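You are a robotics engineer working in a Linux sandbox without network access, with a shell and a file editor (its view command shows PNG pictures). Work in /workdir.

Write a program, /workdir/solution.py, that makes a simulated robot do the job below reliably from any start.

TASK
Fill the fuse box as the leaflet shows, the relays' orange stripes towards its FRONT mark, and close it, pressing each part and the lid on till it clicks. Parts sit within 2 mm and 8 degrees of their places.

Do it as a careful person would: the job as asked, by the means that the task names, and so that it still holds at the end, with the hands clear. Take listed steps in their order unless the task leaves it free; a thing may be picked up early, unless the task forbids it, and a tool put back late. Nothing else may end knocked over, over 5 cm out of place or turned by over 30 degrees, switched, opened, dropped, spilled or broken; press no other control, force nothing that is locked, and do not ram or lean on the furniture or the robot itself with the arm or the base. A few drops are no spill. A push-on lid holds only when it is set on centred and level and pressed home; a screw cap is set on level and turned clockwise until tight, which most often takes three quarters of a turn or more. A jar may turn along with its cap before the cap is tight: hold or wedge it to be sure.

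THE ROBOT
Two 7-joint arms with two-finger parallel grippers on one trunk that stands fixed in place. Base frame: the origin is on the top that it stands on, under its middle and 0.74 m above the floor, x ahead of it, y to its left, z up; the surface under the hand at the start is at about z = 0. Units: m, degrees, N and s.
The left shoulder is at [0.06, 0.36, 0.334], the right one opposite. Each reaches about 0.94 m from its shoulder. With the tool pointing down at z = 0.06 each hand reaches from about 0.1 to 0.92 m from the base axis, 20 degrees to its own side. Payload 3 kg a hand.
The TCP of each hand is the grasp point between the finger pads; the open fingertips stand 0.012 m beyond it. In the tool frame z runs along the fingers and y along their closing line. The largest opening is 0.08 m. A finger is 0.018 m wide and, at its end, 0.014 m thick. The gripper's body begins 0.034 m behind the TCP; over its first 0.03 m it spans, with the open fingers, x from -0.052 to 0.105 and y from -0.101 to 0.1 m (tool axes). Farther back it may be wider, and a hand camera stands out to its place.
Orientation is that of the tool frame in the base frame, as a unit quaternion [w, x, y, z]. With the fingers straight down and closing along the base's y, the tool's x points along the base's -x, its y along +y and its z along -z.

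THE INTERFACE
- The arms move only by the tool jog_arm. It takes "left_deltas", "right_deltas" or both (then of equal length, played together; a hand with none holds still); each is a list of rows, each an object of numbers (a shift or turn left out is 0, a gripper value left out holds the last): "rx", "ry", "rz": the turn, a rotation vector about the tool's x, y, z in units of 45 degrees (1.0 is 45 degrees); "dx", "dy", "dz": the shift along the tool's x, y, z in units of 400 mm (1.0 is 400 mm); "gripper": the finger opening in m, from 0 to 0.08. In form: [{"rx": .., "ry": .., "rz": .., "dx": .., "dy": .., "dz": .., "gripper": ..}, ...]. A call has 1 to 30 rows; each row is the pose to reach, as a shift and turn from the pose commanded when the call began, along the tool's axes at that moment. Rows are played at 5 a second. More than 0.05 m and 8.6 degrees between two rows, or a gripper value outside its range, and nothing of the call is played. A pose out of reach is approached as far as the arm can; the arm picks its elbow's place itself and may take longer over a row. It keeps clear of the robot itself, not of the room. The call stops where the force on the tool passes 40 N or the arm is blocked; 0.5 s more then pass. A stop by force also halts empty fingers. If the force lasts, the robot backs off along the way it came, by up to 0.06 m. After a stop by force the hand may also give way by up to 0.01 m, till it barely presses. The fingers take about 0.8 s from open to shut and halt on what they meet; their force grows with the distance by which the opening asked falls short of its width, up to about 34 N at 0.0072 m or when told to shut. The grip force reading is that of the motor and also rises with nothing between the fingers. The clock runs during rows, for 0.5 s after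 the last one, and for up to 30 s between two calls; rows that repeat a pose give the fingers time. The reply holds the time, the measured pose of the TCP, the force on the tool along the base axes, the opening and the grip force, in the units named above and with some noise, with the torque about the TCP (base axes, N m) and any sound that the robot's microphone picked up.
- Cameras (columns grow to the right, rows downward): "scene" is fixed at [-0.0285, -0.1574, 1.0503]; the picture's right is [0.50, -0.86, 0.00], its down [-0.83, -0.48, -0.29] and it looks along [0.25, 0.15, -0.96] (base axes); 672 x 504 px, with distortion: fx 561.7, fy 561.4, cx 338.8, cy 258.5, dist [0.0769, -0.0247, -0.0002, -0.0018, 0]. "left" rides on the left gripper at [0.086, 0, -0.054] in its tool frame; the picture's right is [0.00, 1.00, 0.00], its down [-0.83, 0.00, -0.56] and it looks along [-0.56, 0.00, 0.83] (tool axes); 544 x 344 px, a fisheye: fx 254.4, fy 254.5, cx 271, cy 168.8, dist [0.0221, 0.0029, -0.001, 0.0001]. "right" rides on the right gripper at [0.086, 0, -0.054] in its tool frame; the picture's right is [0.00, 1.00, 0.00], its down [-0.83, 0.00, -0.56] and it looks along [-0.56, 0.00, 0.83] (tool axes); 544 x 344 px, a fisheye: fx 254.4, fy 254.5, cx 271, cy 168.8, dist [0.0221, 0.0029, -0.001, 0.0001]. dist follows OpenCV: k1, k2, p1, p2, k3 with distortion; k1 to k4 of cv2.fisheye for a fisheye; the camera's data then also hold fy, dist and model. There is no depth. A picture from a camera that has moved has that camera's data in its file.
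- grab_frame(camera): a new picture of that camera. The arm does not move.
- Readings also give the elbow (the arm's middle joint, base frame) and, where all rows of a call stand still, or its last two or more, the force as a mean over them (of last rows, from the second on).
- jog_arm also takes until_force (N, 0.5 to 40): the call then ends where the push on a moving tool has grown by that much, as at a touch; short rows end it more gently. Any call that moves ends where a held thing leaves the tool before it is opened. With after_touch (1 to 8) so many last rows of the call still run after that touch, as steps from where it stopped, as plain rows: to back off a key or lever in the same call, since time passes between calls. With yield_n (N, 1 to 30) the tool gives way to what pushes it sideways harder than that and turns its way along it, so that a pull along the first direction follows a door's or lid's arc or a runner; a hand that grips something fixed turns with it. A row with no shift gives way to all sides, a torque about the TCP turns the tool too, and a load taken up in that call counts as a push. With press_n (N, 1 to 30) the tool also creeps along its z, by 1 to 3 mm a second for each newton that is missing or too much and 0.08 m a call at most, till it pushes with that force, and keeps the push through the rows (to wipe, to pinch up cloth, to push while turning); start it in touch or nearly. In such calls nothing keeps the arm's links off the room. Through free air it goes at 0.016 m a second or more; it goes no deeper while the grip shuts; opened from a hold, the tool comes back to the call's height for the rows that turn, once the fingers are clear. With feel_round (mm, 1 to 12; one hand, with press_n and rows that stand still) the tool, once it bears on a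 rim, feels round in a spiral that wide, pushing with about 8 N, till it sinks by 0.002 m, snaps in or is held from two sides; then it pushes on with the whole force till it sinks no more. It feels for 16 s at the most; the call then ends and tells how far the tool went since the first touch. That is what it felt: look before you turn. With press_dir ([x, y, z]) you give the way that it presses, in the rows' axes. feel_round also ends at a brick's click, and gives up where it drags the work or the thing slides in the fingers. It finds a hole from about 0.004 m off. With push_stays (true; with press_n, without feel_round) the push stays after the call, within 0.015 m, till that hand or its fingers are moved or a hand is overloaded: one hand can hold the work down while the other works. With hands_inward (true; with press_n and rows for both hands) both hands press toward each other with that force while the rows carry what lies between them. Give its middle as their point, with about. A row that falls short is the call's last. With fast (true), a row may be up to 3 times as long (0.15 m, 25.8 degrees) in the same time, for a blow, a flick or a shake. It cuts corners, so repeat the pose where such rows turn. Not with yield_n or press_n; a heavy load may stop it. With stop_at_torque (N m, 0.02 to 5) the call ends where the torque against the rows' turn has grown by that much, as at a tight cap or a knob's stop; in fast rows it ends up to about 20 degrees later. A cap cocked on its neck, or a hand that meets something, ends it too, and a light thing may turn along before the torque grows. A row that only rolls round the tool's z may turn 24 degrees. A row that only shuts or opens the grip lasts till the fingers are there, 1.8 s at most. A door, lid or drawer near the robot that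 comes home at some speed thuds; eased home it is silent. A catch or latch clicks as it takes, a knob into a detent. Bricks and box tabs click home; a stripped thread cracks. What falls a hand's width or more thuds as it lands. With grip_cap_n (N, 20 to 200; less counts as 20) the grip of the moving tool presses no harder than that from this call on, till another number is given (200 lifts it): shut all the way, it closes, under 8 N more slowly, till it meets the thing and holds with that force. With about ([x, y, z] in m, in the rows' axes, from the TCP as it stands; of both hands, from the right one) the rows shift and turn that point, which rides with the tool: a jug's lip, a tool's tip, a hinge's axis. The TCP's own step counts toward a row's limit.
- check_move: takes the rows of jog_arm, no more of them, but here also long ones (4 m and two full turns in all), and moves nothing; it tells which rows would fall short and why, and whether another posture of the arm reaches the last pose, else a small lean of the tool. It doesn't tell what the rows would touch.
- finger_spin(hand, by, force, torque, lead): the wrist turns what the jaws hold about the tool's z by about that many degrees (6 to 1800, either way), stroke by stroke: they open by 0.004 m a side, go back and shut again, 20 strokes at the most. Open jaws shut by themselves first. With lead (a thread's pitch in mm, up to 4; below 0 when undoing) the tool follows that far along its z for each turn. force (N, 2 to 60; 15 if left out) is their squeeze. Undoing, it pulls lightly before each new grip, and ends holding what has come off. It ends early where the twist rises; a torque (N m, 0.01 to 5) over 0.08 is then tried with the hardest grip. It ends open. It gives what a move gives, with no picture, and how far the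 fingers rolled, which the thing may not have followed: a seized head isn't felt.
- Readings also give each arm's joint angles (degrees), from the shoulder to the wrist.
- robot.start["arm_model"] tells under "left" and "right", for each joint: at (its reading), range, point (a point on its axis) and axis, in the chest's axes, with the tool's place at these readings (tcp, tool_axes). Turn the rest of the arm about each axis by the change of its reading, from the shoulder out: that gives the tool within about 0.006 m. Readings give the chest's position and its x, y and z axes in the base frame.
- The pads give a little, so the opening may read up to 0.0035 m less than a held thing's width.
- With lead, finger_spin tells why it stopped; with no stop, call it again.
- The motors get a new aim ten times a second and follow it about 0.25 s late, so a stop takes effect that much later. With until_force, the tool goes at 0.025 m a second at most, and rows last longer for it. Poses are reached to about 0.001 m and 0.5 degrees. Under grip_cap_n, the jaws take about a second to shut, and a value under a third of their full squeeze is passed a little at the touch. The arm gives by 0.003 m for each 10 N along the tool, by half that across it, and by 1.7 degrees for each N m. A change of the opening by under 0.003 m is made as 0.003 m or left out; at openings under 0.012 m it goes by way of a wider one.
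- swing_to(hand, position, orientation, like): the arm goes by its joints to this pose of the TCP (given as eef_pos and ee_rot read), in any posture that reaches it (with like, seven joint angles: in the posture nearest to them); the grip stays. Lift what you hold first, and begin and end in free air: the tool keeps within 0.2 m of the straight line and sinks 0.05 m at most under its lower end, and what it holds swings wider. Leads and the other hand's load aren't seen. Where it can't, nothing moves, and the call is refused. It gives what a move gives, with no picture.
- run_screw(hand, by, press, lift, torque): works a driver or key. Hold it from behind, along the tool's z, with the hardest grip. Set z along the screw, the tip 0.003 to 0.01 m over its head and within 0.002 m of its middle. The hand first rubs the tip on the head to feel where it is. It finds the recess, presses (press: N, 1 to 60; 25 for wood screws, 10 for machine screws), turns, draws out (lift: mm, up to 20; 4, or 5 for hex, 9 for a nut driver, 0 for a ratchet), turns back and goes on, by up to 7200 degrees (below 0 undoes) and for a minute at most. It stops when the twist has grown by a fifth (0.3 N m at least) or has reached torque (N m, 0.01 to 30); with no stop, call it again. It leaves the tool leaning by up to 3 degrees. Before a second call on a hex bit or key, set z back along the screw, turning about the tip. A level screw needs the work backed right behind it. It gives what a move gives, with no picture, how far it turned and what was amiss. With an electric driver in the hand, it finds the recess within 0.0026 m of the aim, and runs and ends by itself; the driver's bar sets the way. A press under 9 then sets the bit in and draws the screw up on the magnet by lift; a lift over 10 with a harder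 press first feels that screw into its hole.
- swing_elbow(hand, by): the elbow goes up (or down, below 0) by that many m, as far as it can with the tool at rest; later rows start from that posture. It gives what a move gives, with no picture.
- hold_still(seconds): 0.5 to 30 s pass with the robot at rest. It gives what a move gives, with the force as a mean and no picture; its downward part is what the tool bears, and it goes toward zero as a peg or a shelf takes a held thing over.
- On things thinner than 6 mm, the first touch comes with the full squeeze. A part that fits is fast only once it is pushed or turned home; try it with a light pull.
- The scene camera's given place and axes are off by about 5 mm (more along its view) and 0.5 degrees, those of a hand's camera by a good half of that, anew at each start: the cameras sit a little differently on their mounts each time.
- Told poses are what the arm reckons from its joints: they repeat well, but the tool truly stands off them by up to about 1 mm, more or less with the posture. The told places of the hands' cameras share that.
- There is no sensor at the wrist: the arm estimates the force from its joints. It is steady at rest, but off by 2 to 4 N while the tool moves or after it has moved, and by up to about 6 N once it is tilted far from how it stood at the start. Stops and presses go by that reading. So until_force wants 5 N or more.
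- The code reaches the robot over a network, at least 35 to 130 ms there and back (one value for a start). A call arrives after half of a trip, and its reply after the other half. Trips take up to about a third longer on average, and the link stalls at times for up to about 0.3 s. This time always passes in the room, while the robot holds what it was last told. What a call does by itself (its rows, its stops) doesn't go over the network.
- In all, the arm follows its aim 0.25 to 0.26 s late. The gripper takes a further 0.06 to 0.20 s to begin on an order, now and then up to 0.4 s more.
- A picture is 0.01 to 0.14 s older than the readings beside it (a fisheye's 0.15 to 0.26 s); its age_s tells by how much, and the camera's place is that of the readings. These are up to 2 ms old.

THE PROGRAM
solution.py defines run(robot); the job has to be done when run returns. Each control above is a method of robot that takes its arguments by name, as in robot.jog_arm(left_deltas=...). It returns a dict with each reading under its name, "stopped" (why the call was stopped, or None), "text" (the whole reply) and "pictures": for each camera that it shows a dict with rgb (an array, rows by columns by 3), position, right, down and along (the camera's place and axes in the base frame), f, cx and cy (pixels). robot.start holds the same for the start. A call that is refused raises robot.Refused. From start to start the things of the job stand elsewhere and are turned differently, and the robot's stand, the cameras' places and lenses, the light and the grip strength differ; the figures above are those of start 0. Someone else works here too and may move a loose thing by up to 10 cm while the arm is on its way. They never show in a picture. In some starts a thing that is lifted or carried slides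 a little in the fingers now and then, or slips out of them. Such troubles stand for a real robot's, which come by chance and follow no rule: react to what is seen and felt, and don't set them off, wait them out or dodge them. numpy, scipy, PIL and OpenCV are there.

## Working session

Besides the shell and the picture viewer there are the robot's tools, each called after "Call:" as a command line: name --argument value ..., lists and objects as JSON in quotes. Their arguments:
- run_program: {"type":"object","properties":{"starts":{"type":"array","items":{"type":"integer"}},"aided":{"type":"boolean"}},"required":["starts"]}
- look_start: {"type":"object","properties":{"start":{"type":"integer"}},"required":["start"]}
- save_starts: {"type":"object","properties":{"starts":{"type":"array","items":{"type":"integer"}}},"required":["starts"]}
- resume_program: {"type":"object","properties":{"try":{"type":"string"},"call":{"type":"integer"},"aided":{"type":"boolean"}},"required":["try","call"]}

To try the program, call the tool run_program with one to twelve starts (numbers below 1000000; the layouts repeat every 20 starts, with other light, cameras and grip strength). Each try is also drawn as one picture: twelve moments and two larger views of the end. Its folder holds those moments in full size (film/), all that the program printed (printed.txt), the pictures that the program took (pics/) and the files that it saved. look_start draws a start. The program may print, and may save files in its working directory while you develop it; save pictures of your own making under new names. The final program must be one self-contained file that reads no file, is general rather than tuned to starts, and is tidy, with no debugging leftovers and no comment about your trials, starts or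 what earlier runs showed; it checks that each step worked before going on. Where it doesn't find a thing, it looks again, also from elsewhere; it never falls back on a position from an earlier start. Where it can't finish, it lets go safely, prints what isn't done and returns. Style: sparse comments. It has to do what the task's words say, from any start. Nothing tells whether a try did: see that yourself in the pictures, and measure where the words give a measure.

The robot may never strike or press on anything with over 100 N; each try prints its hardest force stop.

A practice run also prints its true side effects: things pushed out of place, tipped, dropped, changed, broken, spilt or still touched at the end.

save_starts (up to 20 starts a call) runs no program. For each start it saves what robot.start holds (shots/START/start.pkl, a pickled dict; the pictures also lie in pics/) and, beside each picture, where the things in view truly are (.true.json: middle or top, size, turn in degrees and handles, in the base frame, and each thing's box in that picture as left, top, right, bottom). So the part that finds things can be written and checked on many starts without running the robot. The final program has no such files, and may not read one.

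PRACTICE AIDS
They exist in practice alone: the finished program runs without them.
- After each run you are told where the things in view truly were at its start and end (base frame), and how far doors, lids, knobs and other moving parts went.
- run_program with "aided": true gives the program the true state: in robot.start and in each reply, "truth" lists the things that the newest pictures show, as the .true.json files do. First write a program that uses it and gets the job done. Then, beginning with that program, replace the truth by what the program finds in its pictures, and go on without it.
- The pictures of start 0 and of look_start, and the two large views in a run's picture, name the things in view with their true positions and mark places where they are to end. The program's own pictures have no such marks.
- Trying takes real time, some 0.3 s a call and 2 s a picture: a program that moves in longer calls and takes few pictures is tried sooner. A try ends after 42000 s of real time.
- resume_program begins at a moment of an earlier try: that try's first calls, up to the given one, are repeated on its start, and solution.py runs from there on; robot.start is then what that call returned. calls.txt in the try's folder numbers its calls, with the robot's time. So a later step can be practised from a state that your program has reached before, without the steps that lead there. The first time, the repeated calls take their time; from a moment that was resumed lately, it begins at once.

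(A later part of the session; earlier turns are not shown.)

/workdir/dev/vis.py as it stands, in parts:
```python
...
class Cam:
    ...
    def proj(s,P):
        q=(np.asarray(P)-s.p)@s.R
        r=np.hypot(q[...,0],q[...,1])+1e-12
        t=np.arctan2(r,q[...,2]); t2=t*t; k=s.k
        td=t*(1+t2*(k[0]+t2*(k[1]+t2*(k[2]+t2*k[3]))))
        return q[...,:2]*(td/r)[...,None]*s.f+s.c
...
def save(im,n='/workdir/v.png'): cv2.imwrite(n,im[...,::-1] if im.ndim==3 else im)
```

View /workdir/start0/pics/000_scene.png

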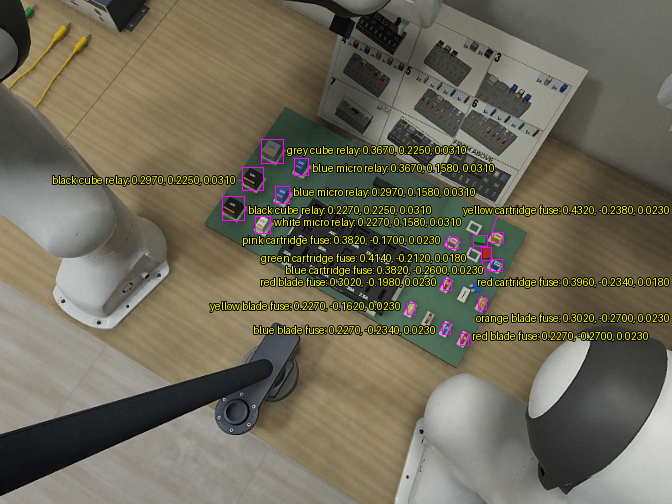

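```bash
cd /workdir && python -c "
import pickle,numpy as np
for r in ('004_start0','006_start0','008_start0'):
    L=pickle.load(open('runs/%s/log.pkl'%r,'rb'))
    print(r)
    for i,l in enumerate(L):
        h=l['cam']
        print(i,l['tag'],h,l['state'].get(h+'_eef_pos'),l['state'].get(h+'_ee_rot'),l['state'].get(h+'_gripper_width'))
"; ls runs/008_start0 runs/008_start0/pics | head -60; cat shots/8/pics/*scene.true.json | head -c 3000
```

```text
004_start0
0 a right None None None
1 leaf right None None None
2 leaf right None None None
3 leaf right None None None
4 leaf right None None None
5 box right None None None
6 box right None None None
7 box right None None None
8 fuses right None None None
9 fuses right None None None
10 fuses right None None None
11 fuses right None None None
12 relays left None None None
13 relays left None None None
14 lid left None None None
15  scene None None None
006_start0
0 box right [0.2796, -0.0001, 0.1305] [0.0, -0.001, 1.0, 0.0] 0.08
1 box right [0.2806, 0.0004, 0.13] [-0.001, -0.383, 0.924, 0.0] 0.08
2 box right [0.28, -0.0, 0.1296] [-0.002, -0.706, 0.708, 0.001] 0.08
3 box right [0.28, 0.0002, 0.1301] [0.002, 0.924, -0.382, 0.0] 0.08
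4 box right [0.2803, -0.0004, 0.1301] [0.0, 0.002, 1.0, 0.0] 0.08
5 box right [0.2805, -0.0003, 0.1301] [0.001, 0.382, 0.924, 0.0] 0.08
6 box right [0.2799, 0.0005, 0.13] [-0.001, 0.708, 0.706, 0.001] 0.08
7 box right [0.2602, -0.0602, 0.0857] [-0.216, 0.0, 0.976, -0.001] 0.08
8 box right [0.3201, -0.0601, 0.0851] [-0.215, 0.0, 0.977, -0.001] 0.08
9 box right [0.2601, 0.0002, 0.085] [-0.215, 0.001, 0.977, -0.001] 0.08
10 box right [0.3199, -0.0002, 0.085] [-0.216, 0.0, 0.976, -0.001] 0.08
11 box right [0.2598, 0.0604, 0.0847] [-0.216, 0.0, 0.976, 0.001] 0.08
12 box right [0.3201, 0.0598, 0.0852] [-0.216, 0.0, 0.976, 0.001] 0.08
13 box right [0.2802, -0.0004, 0.1002] [-0.001, 0.0, 0.976, 0.218] 0.08
14 box right [0.2805, -0.0008, 0.1004] [0.0, 0.0, 0.977, -0.215] 0.08
15 box right [0.3301, 0.0, 0.2203] [-0.131, -0.002, 0.991, 0.001] 0.08
16 fuses right [0.3299, -0.2, 0.1204] [-0.131, -0.002, 0.991, 0.001] 0.08
17 fuses right [0.4207, -0.2002, 0.1202] [-0.131, -0.002, 0.991, 0.001] 0.08
18 fuses right [0.3998, -0.1998, 0.0703] [-0.001, 0.708, -0.706, -0.002] 0.08
19 fuses right [0.3022, -0.2, 0.0703] [0.002, -0.706, 0.708, 0.001] 0.08
20 lid right [0.4031, -0.0498, 0.1197] [-0.001, -0.706, 0.708, 0.001] 0.08
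21 relays left [0.331, 0.1892, 0.1198] [-0.129, 0.002, 0.992, -0.001] 0.08
22 relays left [0.4205, 0.1892, 0.1197] [-0.129, 0.002, 0.992, -0.001] 0.08
23 relays left [0.3301, 0.1898, 0.0899] [0.003, 0.707, 0.708, 0.0] 0.08
24 lid left [0.4203, 0.0493, 0.1199] [0.003, 0.707, 0.708, 0.0] 0.08
25 box left [0.2803, 0.0001, 0.1297] [0.002, 0.706, 0.708, 0.0] 0.08
26 box left [0.2801, -0.0, 0.1296] [0.003, 0.383, 0.924, 0.0] 0.08
27 box left [0.2805, -0.0003, 0.1293] [-0.001, -0.001, 1.0, -0.002] 0.08
28 box left [0.2797, -0.0004, 0.1298] [0.002, -0.383, 0.924, 0.0] 0.08
29 box left [0.28, -0.0009, 0.1296] [0.001, -0.706, 0.708, -0.001] 0.08
008_start0
0 pre left [0.2962, 0.2239, 0.0738] [0.002, 0.705, 0.709, -0.001] 0.04
1 grip left [0.2974, 0.2236, 0.0492] [0.001, 0.705, 0.709, 0.0] 0.0271
2 held left [0.2965, 0.2242, 0.1097] [0.001, 0.705, 0.709, 0.0] 0.0271
3 hover left [0.297, 0.0753, 0.0935] [0.001, 0.705, 0.709, 0.0] 0.0271
4 touch left [0.2968, 0.0749, 0.0693] [0.001, 0.705, 0.709, 0.0] 0.0271
5 pressed left [0.2972, 0.0746, 0.0631] [0.0, 0.708, 0.706, 0.0] 0.0271
6 after left [0.2961, 0.0754, 0.1105] [-0.001, 0.708, 0.706, 0.0] 0.0361
7 pre left [0.3669, 0.1572, 0.0747] [-0.001, 0.708, 0.706, 0.001] 0.0331
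8 grip left [0.3668, 0.1574, 0.0499] [-0.001, 0.708, 0.706, 0.001] 0.0216
9 held left [0.3666, 0.157, 0.1104] [-0.001, 0.708, 0.706, 0.001] 0.0216
10 hover left [0.2963, -0.0478, 0.093] [-0.001, 0.708, 0.706, 0.001] 0.0216
11 touch left [0.2968, -0.0482, 0.0714] [-0.001, 0.708, 0.706, 0.001] 0.0216
12 pressed left [0.2969, -0.0481, 0.0655] [0.0, 0.708, 0.707, -0.001] 0.0216
13 after left [0.2953, -0.0481, 0.1097] [0.001, 0.708, 0.706, 0.0] 0.0296
14 pre right [0.3827, -0.1711, 0.0618] [0.0, -0.001, 1.0, 0.0] 0.0262
15 grip right [0.3826, -0.1704, 0.0368] [0.0, -0.001, 1.0, 0.0] 0.0131
16 held right [0.3817, -0.1698, 0.11] [0.0, -0.001, 1.0, 0.0] 0.0131
17 hover right [0.2573, 0.0327, 0.0834] [0.0, -0.001, 1.0, 0.0] 0.0131
18 touch right [0.2568, 0.0334, 0.073] [0.0, -0.001, 1.0, 0.0] 0.0131
19 pressed right [0.2568, 0.0336, 0.0659] [0.001, -0.002, 1.0, 0.0] 0.0131
20 after right [0.2561, 0.0321, 0.1107] [0.0, -0.001, 1.0, 0.0] 0.0221
21 pre right [0.3026, -0.1624, 0.0616] [0.001, -0.001, 1.0, 0.0] 0.0172
22 grip right [0.3027, -0.1622, 0.0363] [0.001, -0.001, 1.0, 0.0] 0.0041
23 held right [0.3023, -0.1624, 0.1104] [0.0, -0.001, 1.0, 0.0] 0.0041
24 hover right [0.2186, -0.0511, 0.081] [0.0, -0.001, 1.0, 0.0] 0.0041
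25 touch right [0.2189, -0.0507, 0.0683] [0.0, -0.001, 1.0, 0.0] 0.0041
26 pressed right [0.2189, -0.0498, 0.0644] [0.004, -0.001, 1.0, 0.0] 0.0041
27 after right [0.2186, -0.051, 0.1096] [0.0, -0.001, 1.0, 0.001] 0.0131
runs/008_start0:
calls.txt
film
film.png
log.pkl
pics
printed.txt
solution.py

runs/008_start0/pics:
000_left.json
000_left.png
000_right.json
000_right.png
000_scene.json
000_scene.png
022_left.json
022_left.png
028_left.json
028_left.png
031_left.json
031_left.png
037_left.json
037_left.png
040_left.json
040_left.png
050_left.json
050_left.png
055_left.json
055_left.png
059_left.json
059_left.png
063_left.json
063_left.png
066_left.json
066_left.png
072_left.json
072_left.png
075_left.json
075_left.png
085_left.json
085_left.png
090_left.json
090_left.png
098_right.json
098_right.png
103_right.json
103_right.png
106_right.json
106_right.png
112_right.json
112_right.png
115_right.json
115_right.png
125_right.json
125_right.png
129_right.json
129_right.png
134_right.json
134_right.png
{"time_s": 0.0, "things": [{"name": "black cube relay", "centre": [0.297, 0.225, 0.031], "size": [0.028, 0.028, 0.036], "yaw": -90.0, "tilt": 0, "foot_top_z": [0.014, 0.049], "box": [312, 409, 344, 446]}, {"name": "grey cube relay", "centre": [0.367, 0.225, 0.031], "size": [0.028, 0.028, 0.036], "yaw": -90.0, "tilt": 0, "foot_top_z": [0.014, 0.049], "box": [256, 395, 288, 431]}, {"name": "black cube relay", "centre": [0.227, 0.225, 0.031], "size": [0.028, 0.028, 0.036], "yaw": -90.0, "tilt": 0, "foot_top_z": [0.014, 0.049], "box": [371, 423, 404, 461]}, {"name": "blue micro relay", "centre": [0.367, 0.158, 0.031], "size": [0.015, 0.022, 0.036], "yaw": -90.0, "tilt": 0, "foot_top_z": [0.014, 0.049], "box": [284, 368, 306, 393]}, {"name": "white micro relay", "centre": [0.227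, 0.158, 0.031], "size": [0.015, 0.022, 0.036], "yaw": -90.0, "tilt": 0, "foot_top_z": [0.014, 0.049], "box": [392, 392, 414, 419]}, {"name": "blue micro relay", "centre": [0.297, 0.158, 0.031], "size": [0.015, 0.022, 0.036], "yaw": -90.0, "tilt": 0, "foot_top_z": [0.014, 0.049], "box": [337, 379, 359, 406]}, {"name": "green cartridge fuse", "centre": [0.432, -0.192, 0.023], "size": [0.014, 0.012, 0.022], "yaw": -90.0, "tilt": 0, "foot_top_z": [0.012, 0.034], "box": [337, 260, 346, 273]}, {"name": "pink cartridge fuse", "centre": [0.382, -0.17, 0.023], "size": [0.014, 0.012, 0.022], "yaw": -90.0, "tilt": 0, "foot_top_z": [0.012, 0.034], "box": [360, 270, 370, 284]}, {"name": "yellow cartridge fuse", "centre": [0.432, -0.238, 0.023], "size": [0.014, 0.012, 0.022], "yaw": -90.0, "tilt": 0, "foot_top_z": [0.012, 0.034], "box": [345, 250, 354, 263]}, {"name": "blue cartridge fuse", "centre": [0.382, -0.26, 0.023], "size": [0.014, 0.012, 0.022], "yaw": -90.0, "tilt": 0, "foot_top_z": [0.012, 0.034], "box": [375, 250, 384, 262]}, {"name": "red cartridge fuse", "centre": [0.382, -0.215, 0.023], "size": [0.014, 0.012, 0.022], "yaw": -90.0, "tilt": 0, "foot_top_z": [0.012, 0.034], "box": [368, 259, 377, 272]}, {"name": "red blade fuse", "centre": [0.302, -0.198, 0.023], "size": [0.005, 0.019, 0.019], "yaw": -90.0, "tilt": 0, "foot_top_z": [0.014, 0.032], "box": [408, 272, 421, 281]}, {"name": "orange blade fuse", "centre": [0.302, -0.27, 0.023], "size": [0.005, 0.019, 0.019], "yaw": -90.0, "tilt": 0, "foot_top_z": [0.014, 0.032], "box": [418, 255, 430, 264]}, {"name": "green blade fuse", "centre": [0.302, -0.162, 0.023], "size": [0.005, 0.019, 0.019], "yaw": -90.0, "tilt": 0, "foot_top_z": [0.014, 0.032], "box": [403, 281, 415, 287]}, {"name": "blue blade fuse", "centre": [0.311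, -0.237, 0.024], "size": [0.005, 0.019, 0.019], "yaw": 54.0, "tilt": 1, "foot_top_z": [0.014, 0.033], "box": [410, 261, 420, 271]}, {"name": "clear fuse box lid", "centre": [0.41, -0.01, 0.032], "size": [0.223, 0.129, 0.04], "yaw": -90.0, "tilt": 0, "foot_top_z": [0.012, 0.052], "box": [240, 275, 377, 374]}]}
```

```bash
cd /workdir && cat > dev/show.py <<'E'
import sys,pickle,cv2,numpy as np
run=sys.argv[1]; cols=int(sys.argv[2]); sc=float(sys.argv[3]); idx=[int(a) for a in sys.argv[4:]]
L=pickle.load(open('/workdir/runs/%s/log.pkl'%run,'rb'))
ims=[]
for i in idx:
    im=cv2.resize(L[i]['pic']['rgb'][::-1,::-1,::-1].copy(),None,fx=sc,fy=sc,interpolation=cv2.INTER_CUBIC)
    cv2.putText(im,'%d %s'%(i,L[i]['tag']),(4,16),0,0.5,(0,255,255),1); ims.append(im)
while len(ims)%cols: ims.append(ims[0]*0)
cv2.imwrite('/workdir/v.png',np.vstack([np.hstack(ims[i:i+cols]) for i in range(0,len(ims),cols)]))
E
python dev/show.py 006_start0 2 1.7 16 17 20 21 15 9
```

```text
(no output)
```

View /workdir/v.png

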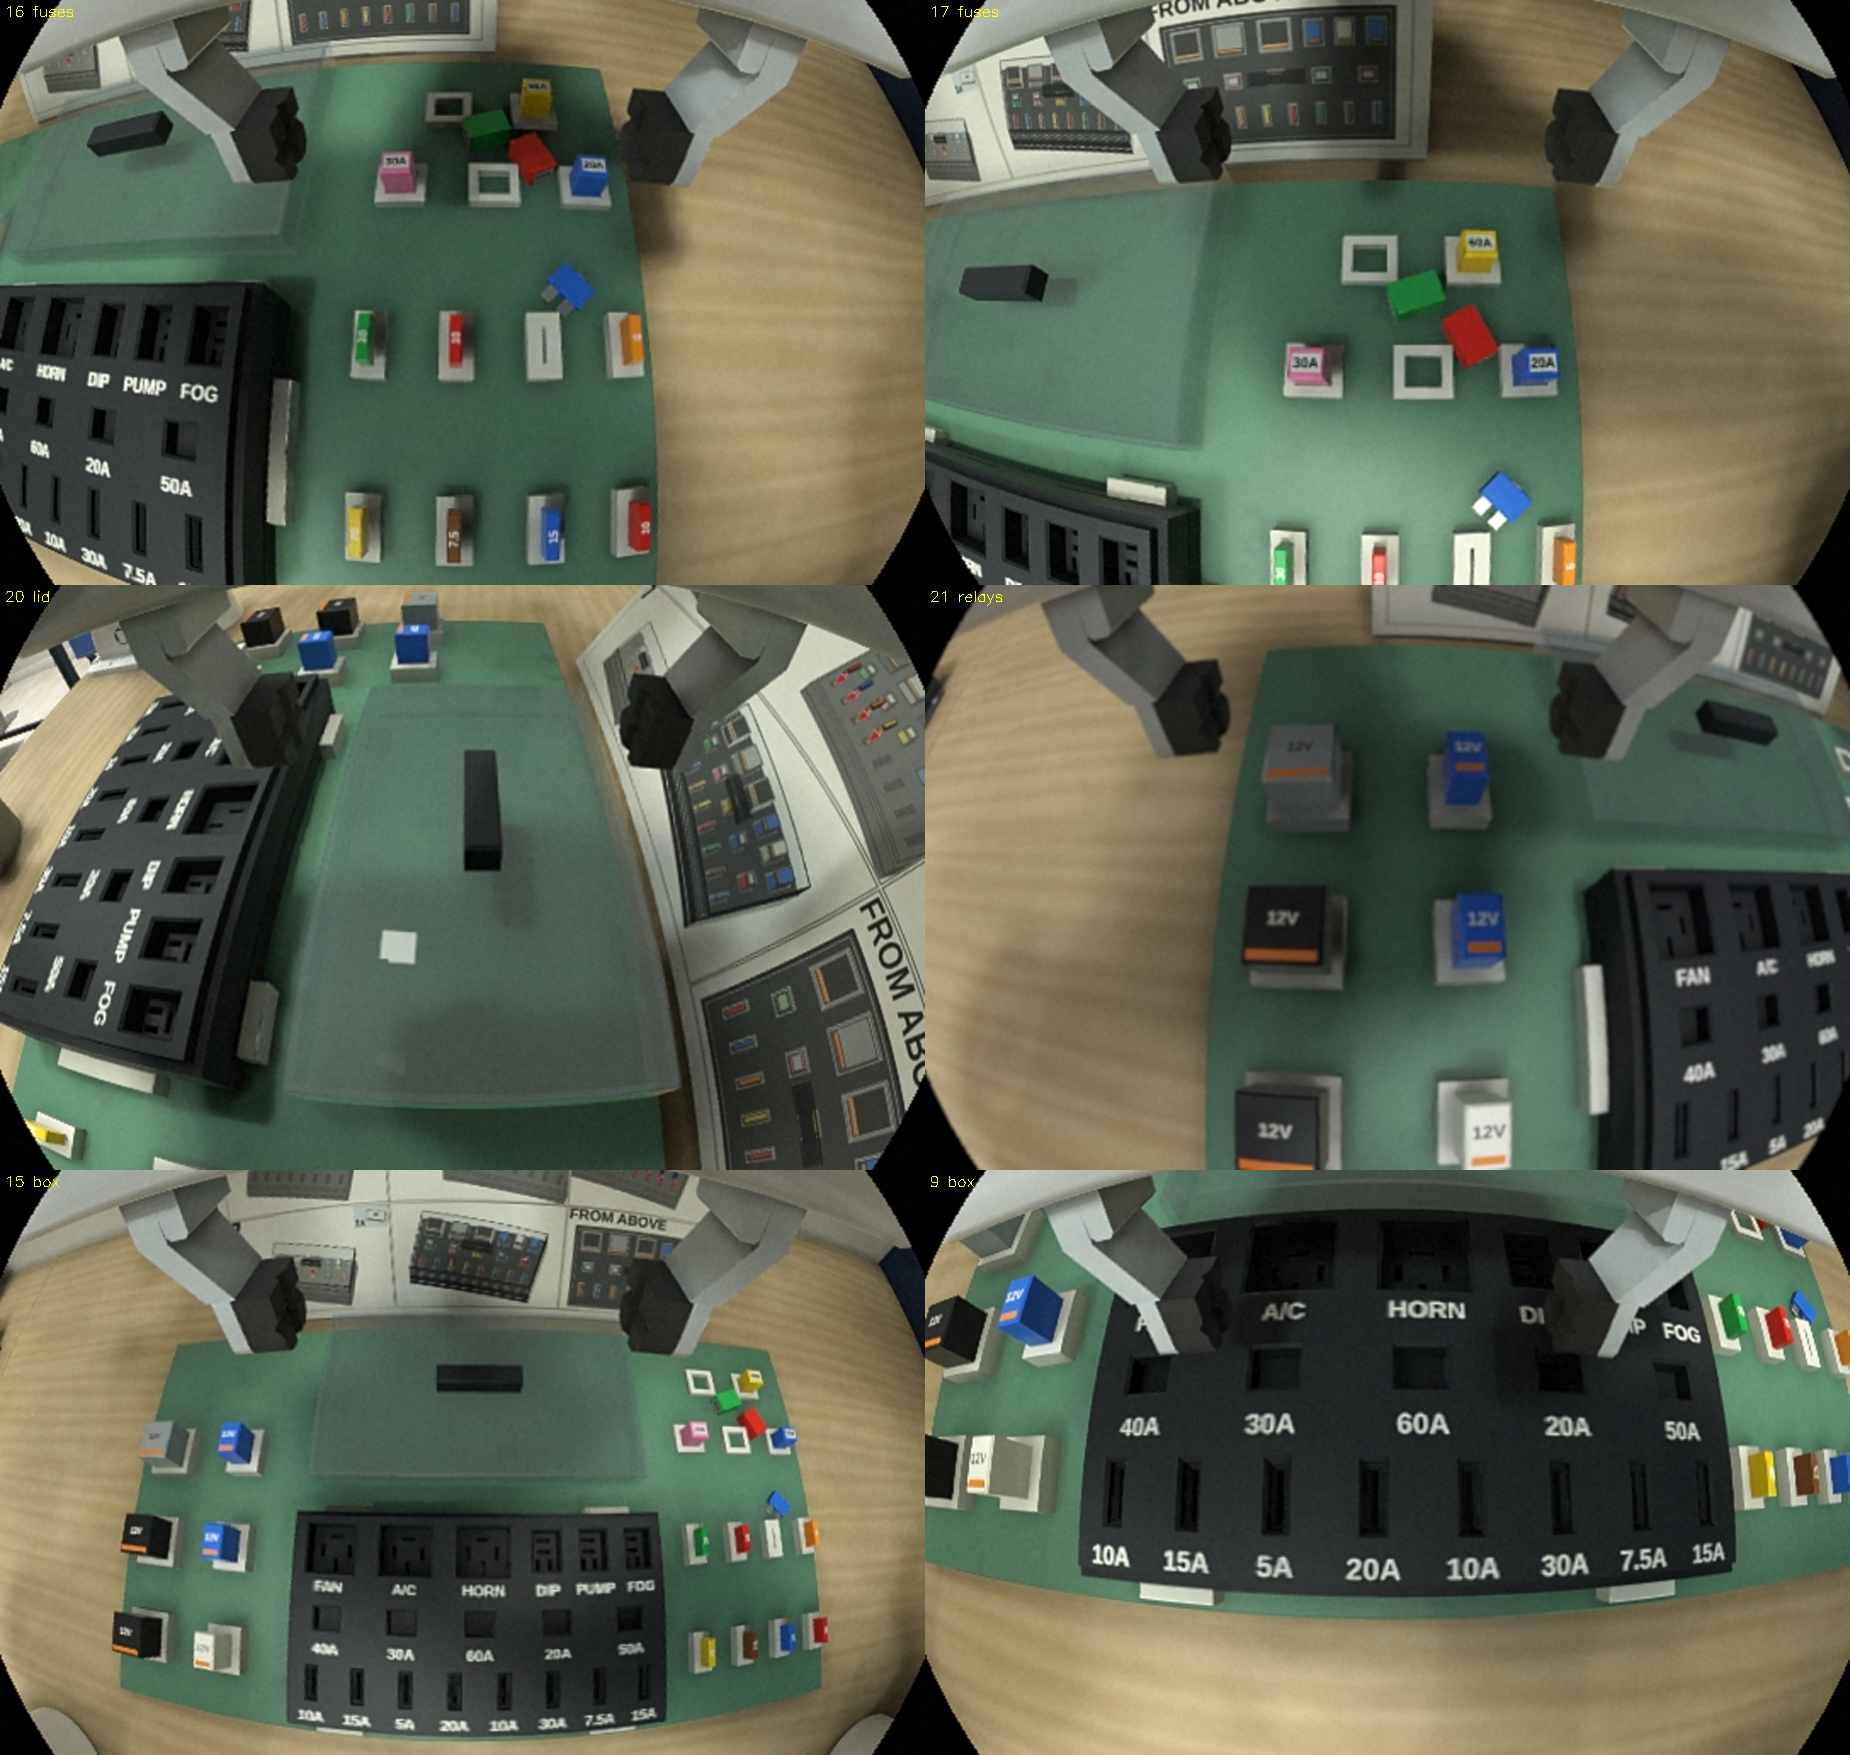

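```bash
cd /workdir && cat > dev/edge.py <<'E'
import sys; sys.path.insert(0,'/workdir/dev')
from vis import *
np.set_printoptions(precision=2,suppress=True,linewidth=200)
def rz(d): return Rot.from_euler('z',d,degrees=True).as_matrix()
LAB,CORR,PV,LOFF=pickle.load(open('/workdir/dev/ba2.pkl','rb'))
def cams(run,idx):
    L=pickle.load(open('/workdir/runs/%s/log.pkl'%run,'rb')); out=[]
    for i in idx:
        l=L[i]; c=Cam(l['pic'],PV[i] if run=='006_start0' and i<16 else CORR[l['cam']])
        if l['cam']=='left': c.p=c.p+LOFF
        c.img=np.sqrt(c.rgb.astype(np.float32)+6); c.state=l['state']; c.h=l['cam']; out.append(c)
    return out
EDG=[(a,sb,sc) for a in range(3) for sb in(-1,1) for sc in(-1,1)]
def samples(c,box,nobottom=True):
    p,R,h=box; e=(c.p-p)@R; U=[];D=[]
    for a,sb,sc in EDG:
        b,d=(a+1)%3,(a+2)%3
        if not(e[b]*sb>h[b] or e[d]*sc>h[d]): continue
        u=np.zeros(3);u[b]=sb;u[d]=sc; t=np.eye(3)[a]
        if nobottom and u[2]<0: continue
        ends=c.proj(p+np.array([(u-t)*h,(u+t)*h])@R.T); n=int(np.clip(np.linalg.norm(ends[0]-ends[1])/6,0,12))
        for s in (np.arange(n)+.5)/max(n,1)*1.7-.85: U.append(u+s*t); D.append(t)
    return np.array(U).reshape(-1,3),np.array(D).reshape(-1,3)
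def meas(c,P,T,r):
    uv=c.proj(P); t=c.proj(P+T*1e-4)-uv; t/=np.linalg.norm(t,axis=1)[:,None]; n=t[:,::-1]*[1,-1]
    s=np.arange(-r-1,r+1.01,.25)
    g=(uv[:,None,None]+s[None,:,None,None]*n[:,None,None]+np.array([-2,-1,0,1,2])[None,None,:,None]*t[:,None,None]).astype(np.float32)
    a=cv2.remap(c.img,g[...,0].reshape(len(P),-1),g[...,1].reshape(len(P),-1),cv2.INTER_CUBIC).reshape(len(P),len(s),5,3).mean(2)
    d=np.linalg.norm(a[:,6:]-a[:,:-6],axis=2); s=s[3:-3]
    pk=(d[:,1:-1]>d[:,:-2])&(d[:,1:-1]>=d[:,2:]); sc=np.where(pk,d[:,1:-1]*np.exp(-.5*(s[1:-1]/(r*.7))**2),0)
    i=sc.argmax(1)+1; k=np.arange(len(P)); a,b,e=d[k,i-1],d[k,i],d[k,i+1]
    off=s[i]+.125*(a-e)/np.minimum(a-2*b+e,-1e-6)
    w=np.clip(sc.max(1)/1.0,0,1)*(uv[:,0]>4)*(uv[:,0]<540)*(uv[:,1]>4)*(uv[:,1]<340)
    return uv+np.clip(off,-r,r)[:,None]*n,n,w
def fit(C,model,x0,sig,rs=(4,3,2,1.5,1.5),keep=None,nobottom=True):
    x=np.array(x0,float); x0=x.copy()
    for r in rs:
        obs=[]
        for c in C:
            for j,b in enumerate(model(x)):
                U,D=samples(c,b,nobottom)
                if not len(U): continue
                P=b[0]+(U*b[2])@b[1].T
                t,n,w=meas(c,P,D@b[1].T,r)
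                if keep is not None: w=w*keep(P,U,j)
                obs.append((c,j,U,t,n,w))
        def f(x):
            B=model(x)
            return np.concatenate([((c.proj(B[j][0]+(U*B[j][2])@B[j][1].T)-t)*n).sum(1)*w for c,j,U,t,n,w in obs]+[0.1*(x-x0)/sig])
        res=least_squares(f,x,loss='cauchy',f_scale=r/4,x_scale=sig); x=res.x
    return x,np.median(np.abs(res.fun[res.fun!=0]))
def draw(C,boxes,centre,half=40,sc=5,cols=4,n='/workdir/v.png'):
    ims=[]
    for c in C:
        u=c.proj(centre); M=np.array([[-sc,0,(u[0]+half)*sc],[0,-sc,(u[1]+half)*sc]])
        im=cv2.warpAffine(c.rgb,M,(2*half*sc,)*2,flags=cv2.INTER_CUBIC)
        for b in boxes:
            U,D=samples(c,b,False)
            for q in c.proj(b[0]+(U*b[2])@b[1].T): cv2.circle(im,tuple(np.round(M@np.r_[q,1]).astype(int).tolist()),1,(255,0,255),-1)
        ims.append(im)
    while len(ims)%cols: ims.append(ims[0]*0)
    im=np.vstack([np.hstack(ims[i:i+cols]) for i in range(0,len(ims),cols)])
    if n: save(im,n)
    return im
def B(x,y,z0,z1,sx,sy,yaw=0): return (np.array([x,y,(z0+z1)/2])*1e-3,rz(yaw),np.array([sx,sy,z1-z0])*5e-4)
E
cat > t.py <<'E'
from dev.edge import *
C=cams('006_start0',[16,17,18,19])+cams('004_start0',[8,9,10,11])
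out=[]
# cartridge holders (empty)
for x,y in((432,-192),(382,-215)):
    m=lambda v:[B(v[0],v[1],12,v[2],v[3],v[4])]
    v,e=fit(C,m,[x,y,17,21,23],np.ones(5)*3); print('cart holder',v,e)
out.append(draw(C[:4],m(v),m(v)[0][0],n=None))
m=lambda v:[B(v[0],v[1],12,v[2],v[3],v[4])]
v,e=fit(C,m,[302,-234,19,25,12],np.ones(5)*3); print('blade holder',v,e)
out.append(draw(C[:4],m(v),m(v)[0][0],n=None))
for x,y in((382,-170),(432,-238),(382,-260)):
    v,e=fit(C,m,[x,y,34,12,14],np.ones(5)*3,keep=lambda P,U,j:P[:,2]>.019); print('cart',v,e)
for x,y in((302,-162),(302,-198),(227,-162),(227,-198),(227,-234)):
    v,e=fit(C,m,[x,y,32.5,19,5],np.ones(5)*3,keep=lambda P,U,j:P[:,2]>.022); print('blade',v,e)
    if y==-198 and x==302: out.append(draw(C[:4],m(v),m(v)[0][0],n=None))
C=cams('006_start0',[21,22,23])+cams('004_start0',[12,13])
for x,y,sx,sy in((297,225,28,28),(367,225,28,28),(297,158,22,15),(367,158,22,15)):
    v,e=fit(C,m,[x,y,49,sx,sy],np.ones(5)*3,keep=lambda P,U,j:P[:,2]>.026); print('relay',v,e)
    v2,e=fit(C,m,[x,y,23,sx+7,sy+7],np.ones(5)*3); print(' holder',v2,e)
    if x==297: out.append(draw(C[:4],m(v)+m(v2),m(v)[0][0],half=50,sc=4,n=None))
save(np.vstack(out))
E
python t.py
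```

```text
cart holder [ 430.85 -192.17   17.08   22.3    24.6 ] 0.19611928929712658
cart holder [ 380.91 -215.09   16.96   22.2    24.33] 0.2304849356965632
blade holder [ 300.75 -234.13   20.19   28.24   14.23] 0.21523425359175055
cart [ 380.83 -169.79   33.29   12.05   14.29] 0.27547073528673716
cart [ 431.38 -238.02   33.38   11.1    14.01] 0.24421254008829185
cart [ 382.08 -259.97   33.7     9.44   13.99] 0.3339495591684957
blade [ 300.79 -162.02   31.89   18.67    4.89] 0.27093524139464153
blade [ 300.7  -197.95   32.51   18.86    4.31] 0.22087979413926737
blade [ 225.77 -162.05   32.69   19.07    4.19] 0.1703463611282323
blade [ 226.61 -197.93   32.38   20.65    4.29] 0.2017532794785551
blade [ 225.78 -234.13   32.24   18.91    4.87] 0.1731258654276589
relay [295.87 225.18  47.44  26.96  27.8 ] 0.20434415505648856
 holder [296.2  224.92  23.13  37.19  36.43] 0.18946929024217612
relay [366.45 225.46  48.64  25.59  28.04] 0.21929078239119584
 holder [365.54 224.95  23.9   36.75  36.82] 0.12306815568968964
relay [296.42 158.23  48.08  20.46  15.17] 0.2390783578000856
 holder [297.24 158.17  23.85  28.99  26.43] 0.14160780198986334
relay [366.21 157.91  48.41  20.63  15.07] 0.21987990771210733
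 holder [368.16 158.25  24.45  26.55  26.7 ] 0.16897811439507354
```

View /workdir/v.png

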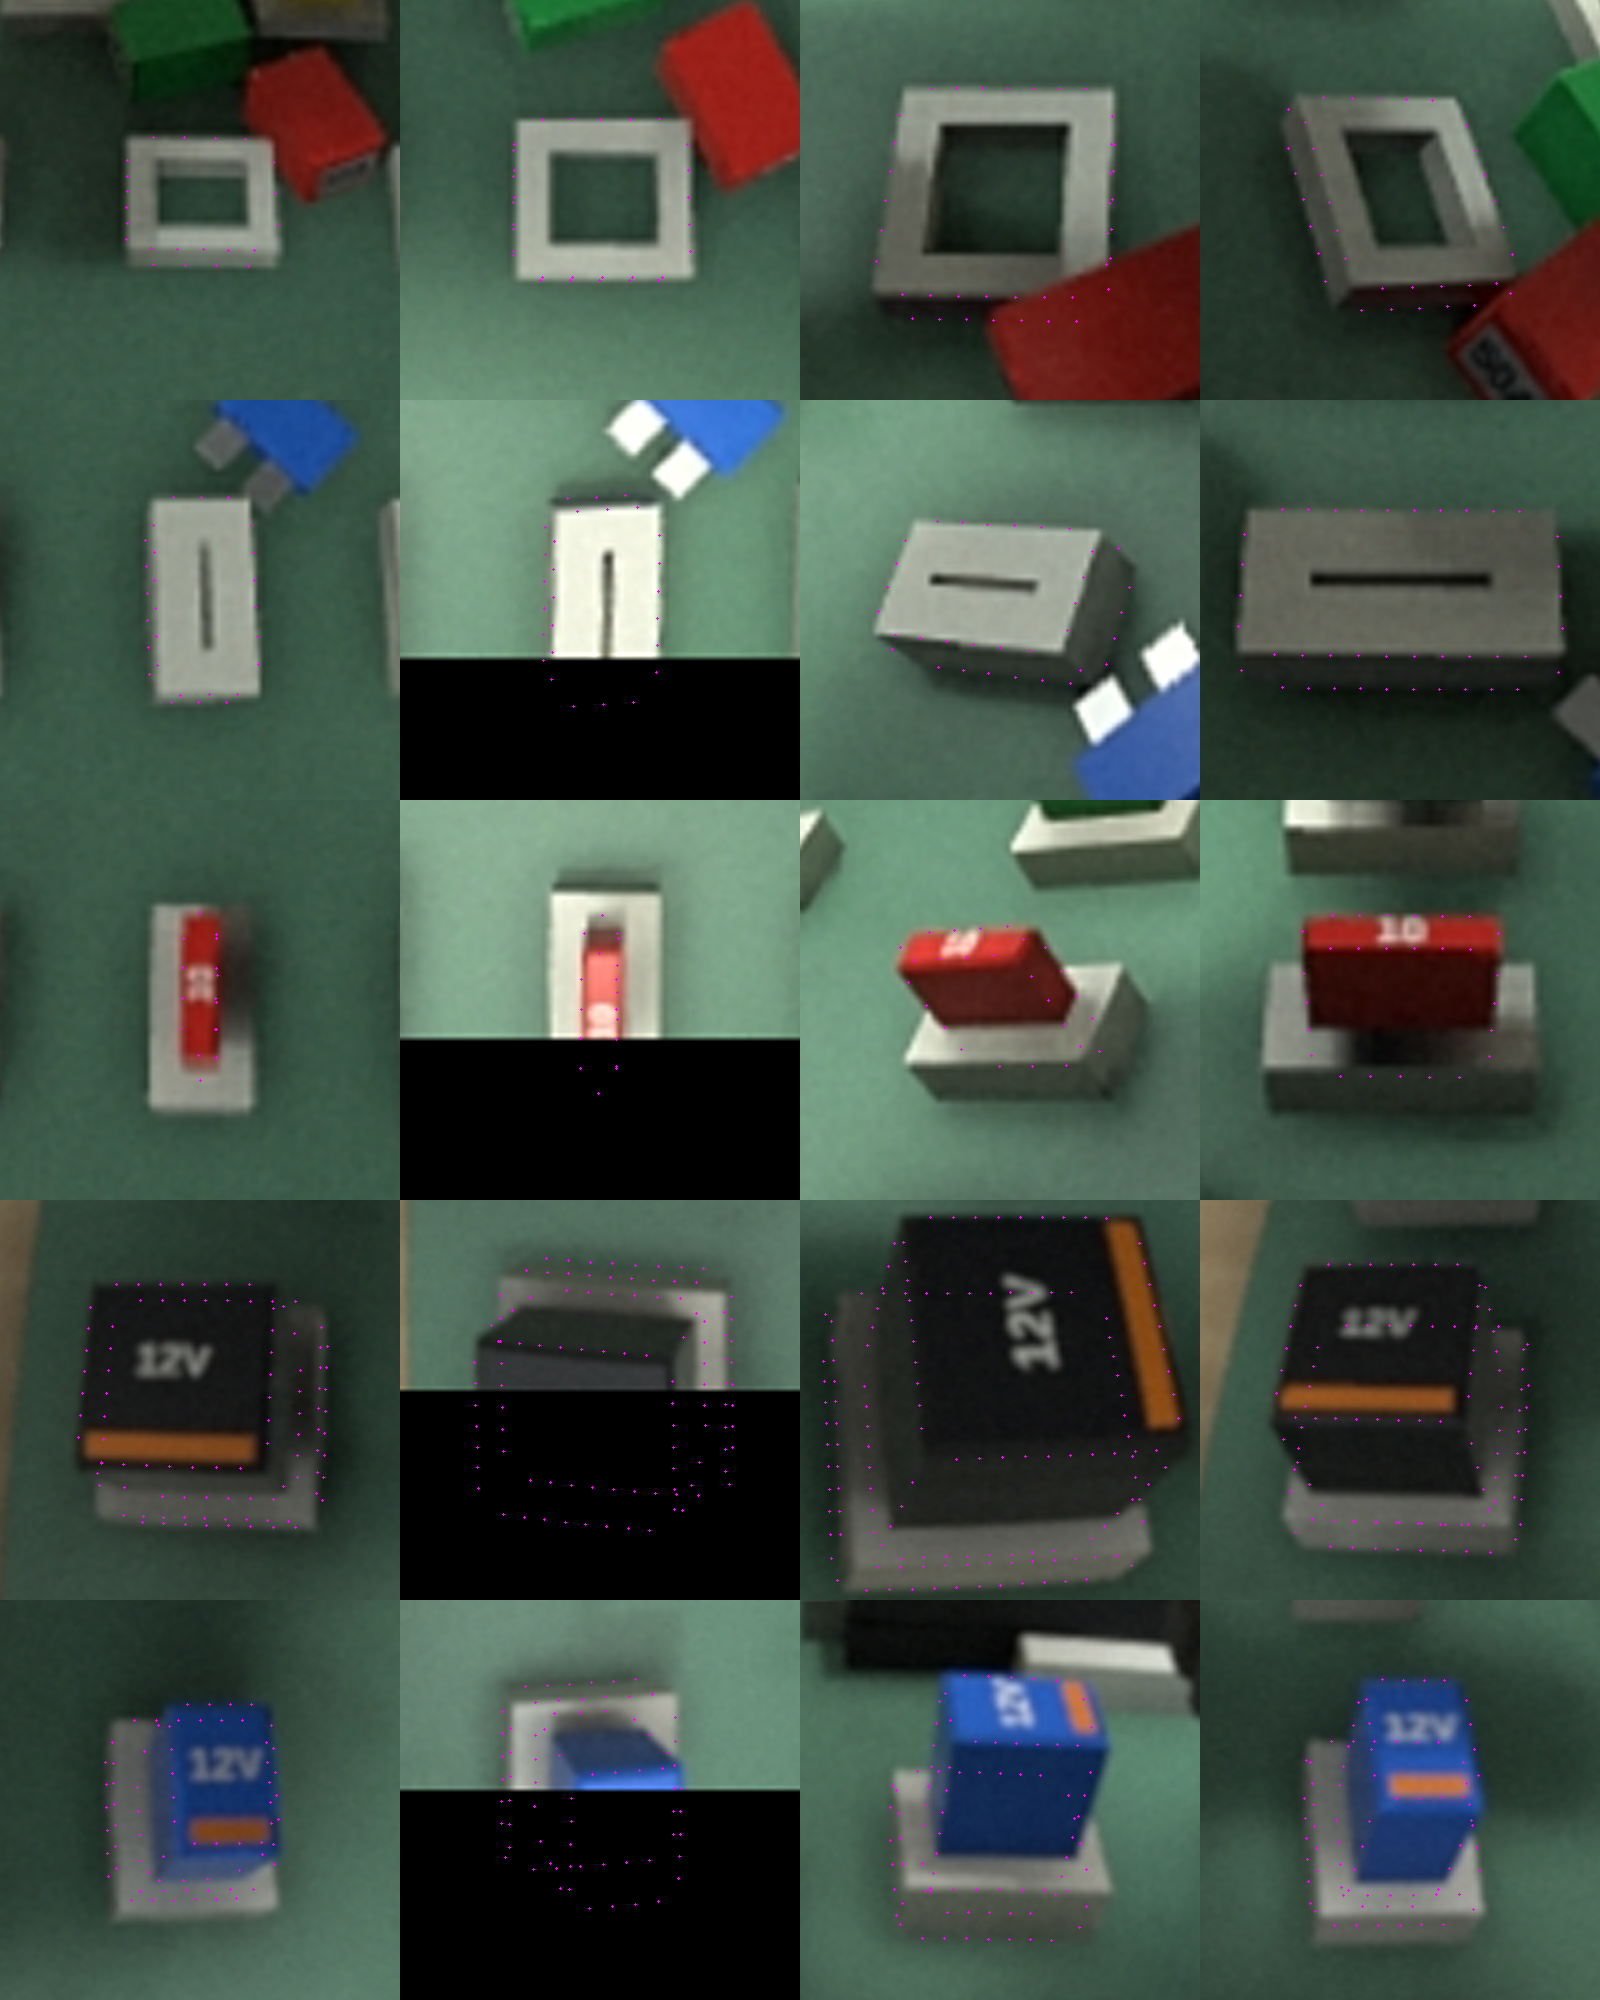

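```bash
cd /workdir && cat > t.py <<'E'
from dev.edge import *
out=[]
C=cams('006_start0',[15,17,20,24,22])+cams('004_start0',[14])
m=lambda v:[B(v[0],v[1],v[5],v[2],v[3],v[4])]
v,e=fit(C,m,[409,-10,52,12,50,40],np.ones(6)*3,nobottom=False); print('handle',v,e)
out.append(draw(C[:4],m(v),m(v)[0][0],half=66,sc=3,n=None))
m2=lambda v:[B(v[0],v[1],12,v[2],v[3],v[4])]
v,e=fit(C,m2,[409,-10,40,129,223],np.ones(5)*3); print('lid',v,e)
out.append(draw(C[:4],m2(v),m2(v)[0][0],half=198,sc=1,n=None))
C=cams('006_start0',[15,0,2,3,6,13,14,16,20,21,24,25,27,29])
m3=lambda v:[B(v[0],v[1],v[5],v[2],v[3],v[4]),B(v[0],v[1],12,v[5],v[6],v[7])]
v,e=fit(C,m3,[254.2,-10.1,50,120.4,215.7,42,128,223],np.ones(8)*2); print('box',v,e)
out.append(draw([C[i] for i in(1,2,7,8)],m3(v),np.array([.31,-.115,.04]),half=66,sc=3,n=None))
m4=lambda v:[B(v[0],v[1],0,12,v[2],v[3])]
C=cams('006_start0',[15,16,17,21,22,20,23])+cams('004_start0',[0,5,6,7])
v,e=fit(C,m4,[330,-15,300,530],np.ones(4)*30,rs=(14,10,8,5,3,2)); print('board',v,e)
out.append(draw(C[:4],m4(v),m4(v)[0][0],half=198,sc=1,n=None))
save(np.vstack(out))
E
python t.py
```

```text
handle [408.57 -10.08  50.27  13.51  56.7   38.39] 0.24407378399284752
lid [410.95 -10.78  35.   133.74 224.33] 0.184798967512216
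box [253.43 -10.06  49.53 122.26 216.39  44.17 129.63 224.17] 0.23451758442886797
board [332.59 -16.55 312.96 536.5 ] 0.3131350056670775
```

View /workdir/v.png

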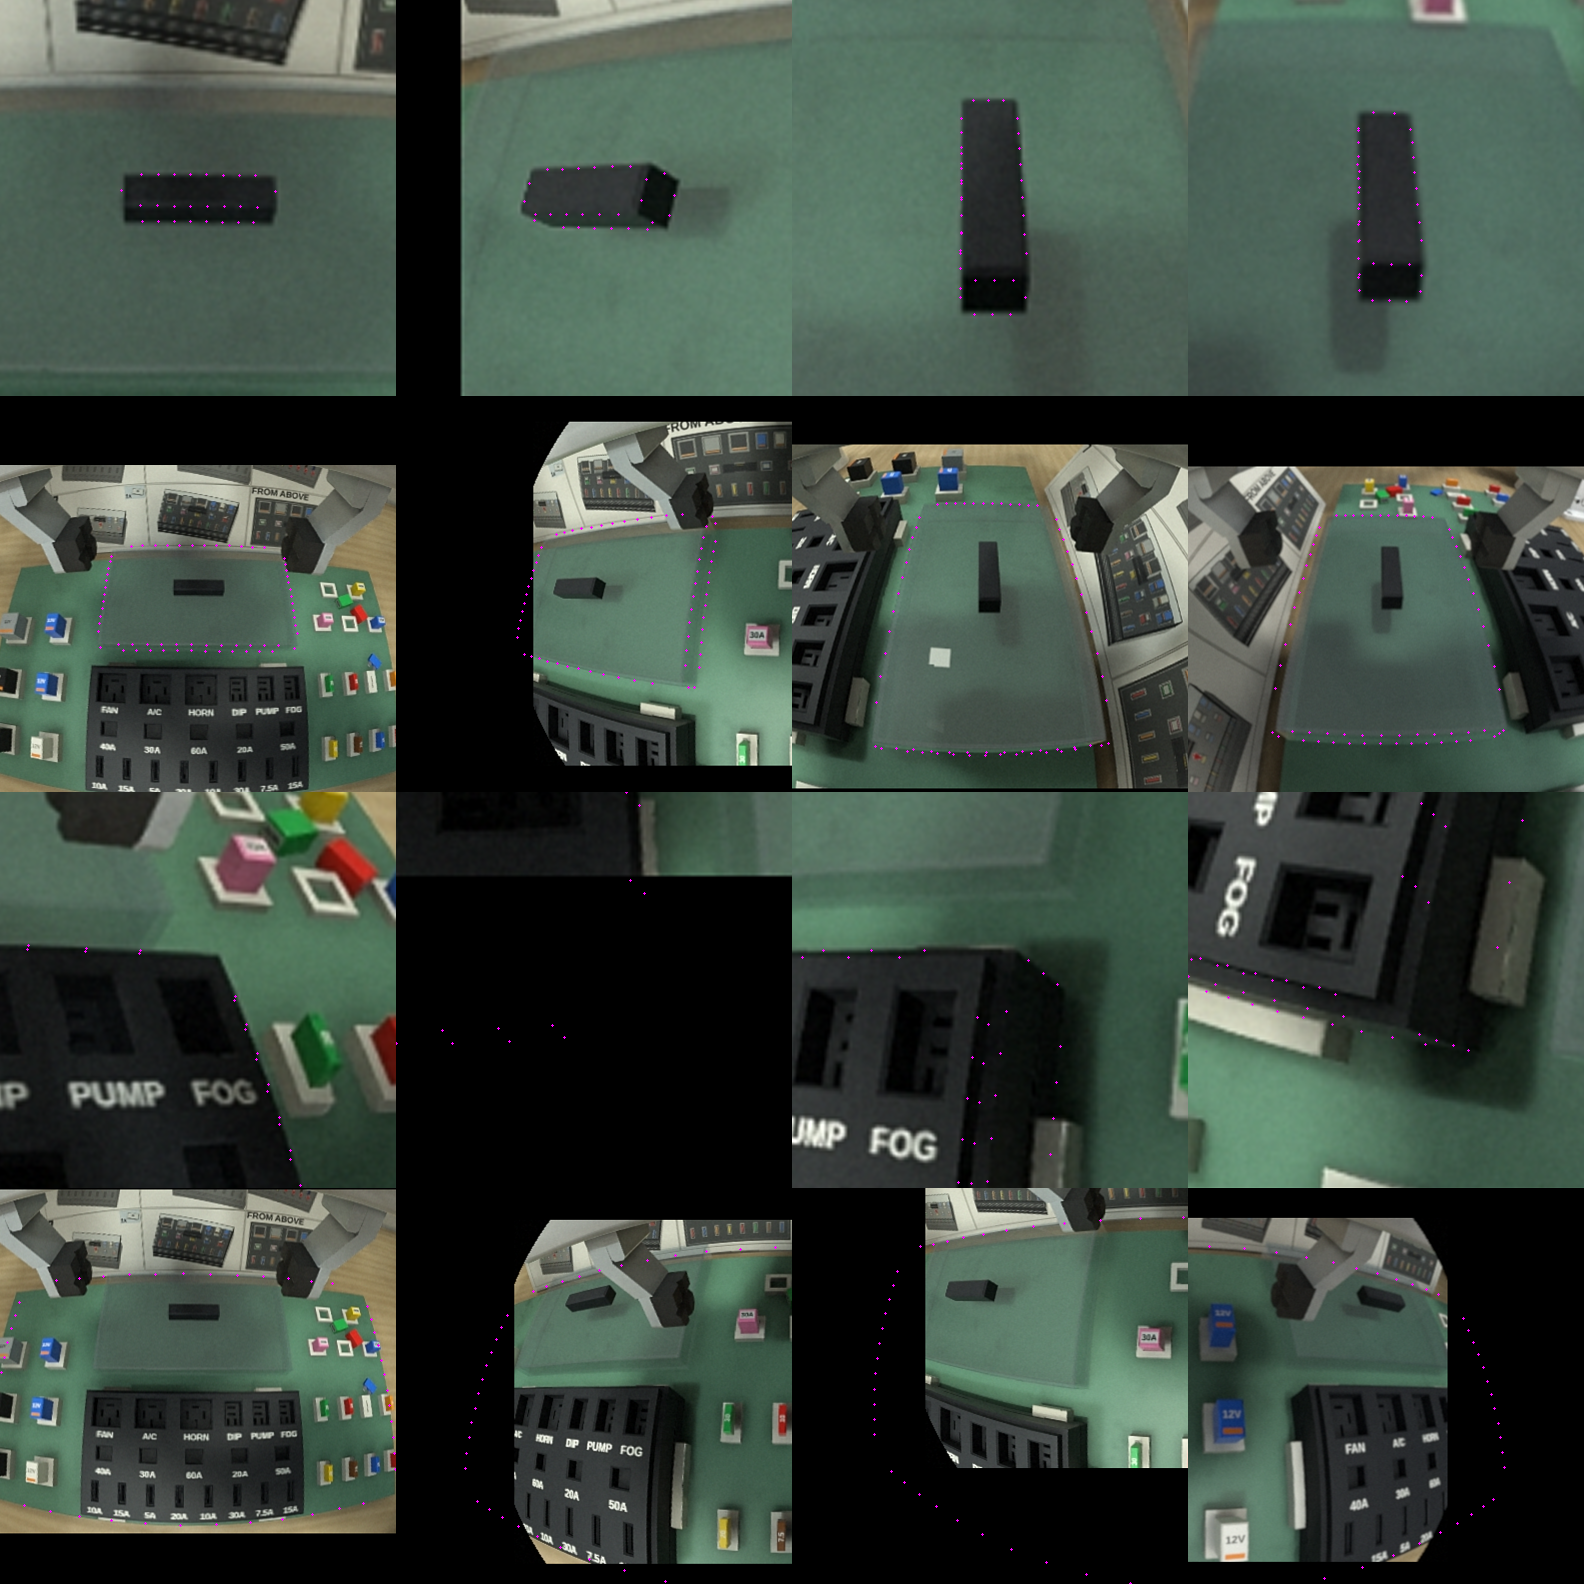

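```bash
cd /workdir && python dev/show.py 004_start0 2 1.6 0 1 3 7; grep -n "leaflet\|wall\|manual" runs/008_start0/printed.txt shots/*/pics/*.true.json | cut -c1-100 | head -3; python - <<'E'
import json,glob
seen={}
for f in glob.glob('/workdir/shots/*/pics/*.true.json'):
    for t in json.load(open(f))['things']:
        seen.setdefault(t['name'],(f,t))
for k,(f,t) in seen.items():
    if 'fuse' not in k and 'relay' not in k or 'box' in k: print(f,t)
E
```

```text
/workdir/shots/8/pics/000_scene.true.json {'name': 'clear fuse box lid', 'centre': [0.41, -0.01, 0.032], 'size': [0.223, 0.129, 0.04], 'yaw': -90.0, 'tilt': 0, 'foot_top_z': [0.012, 0.052], 'box': [240, 275, 377, 374]}
```

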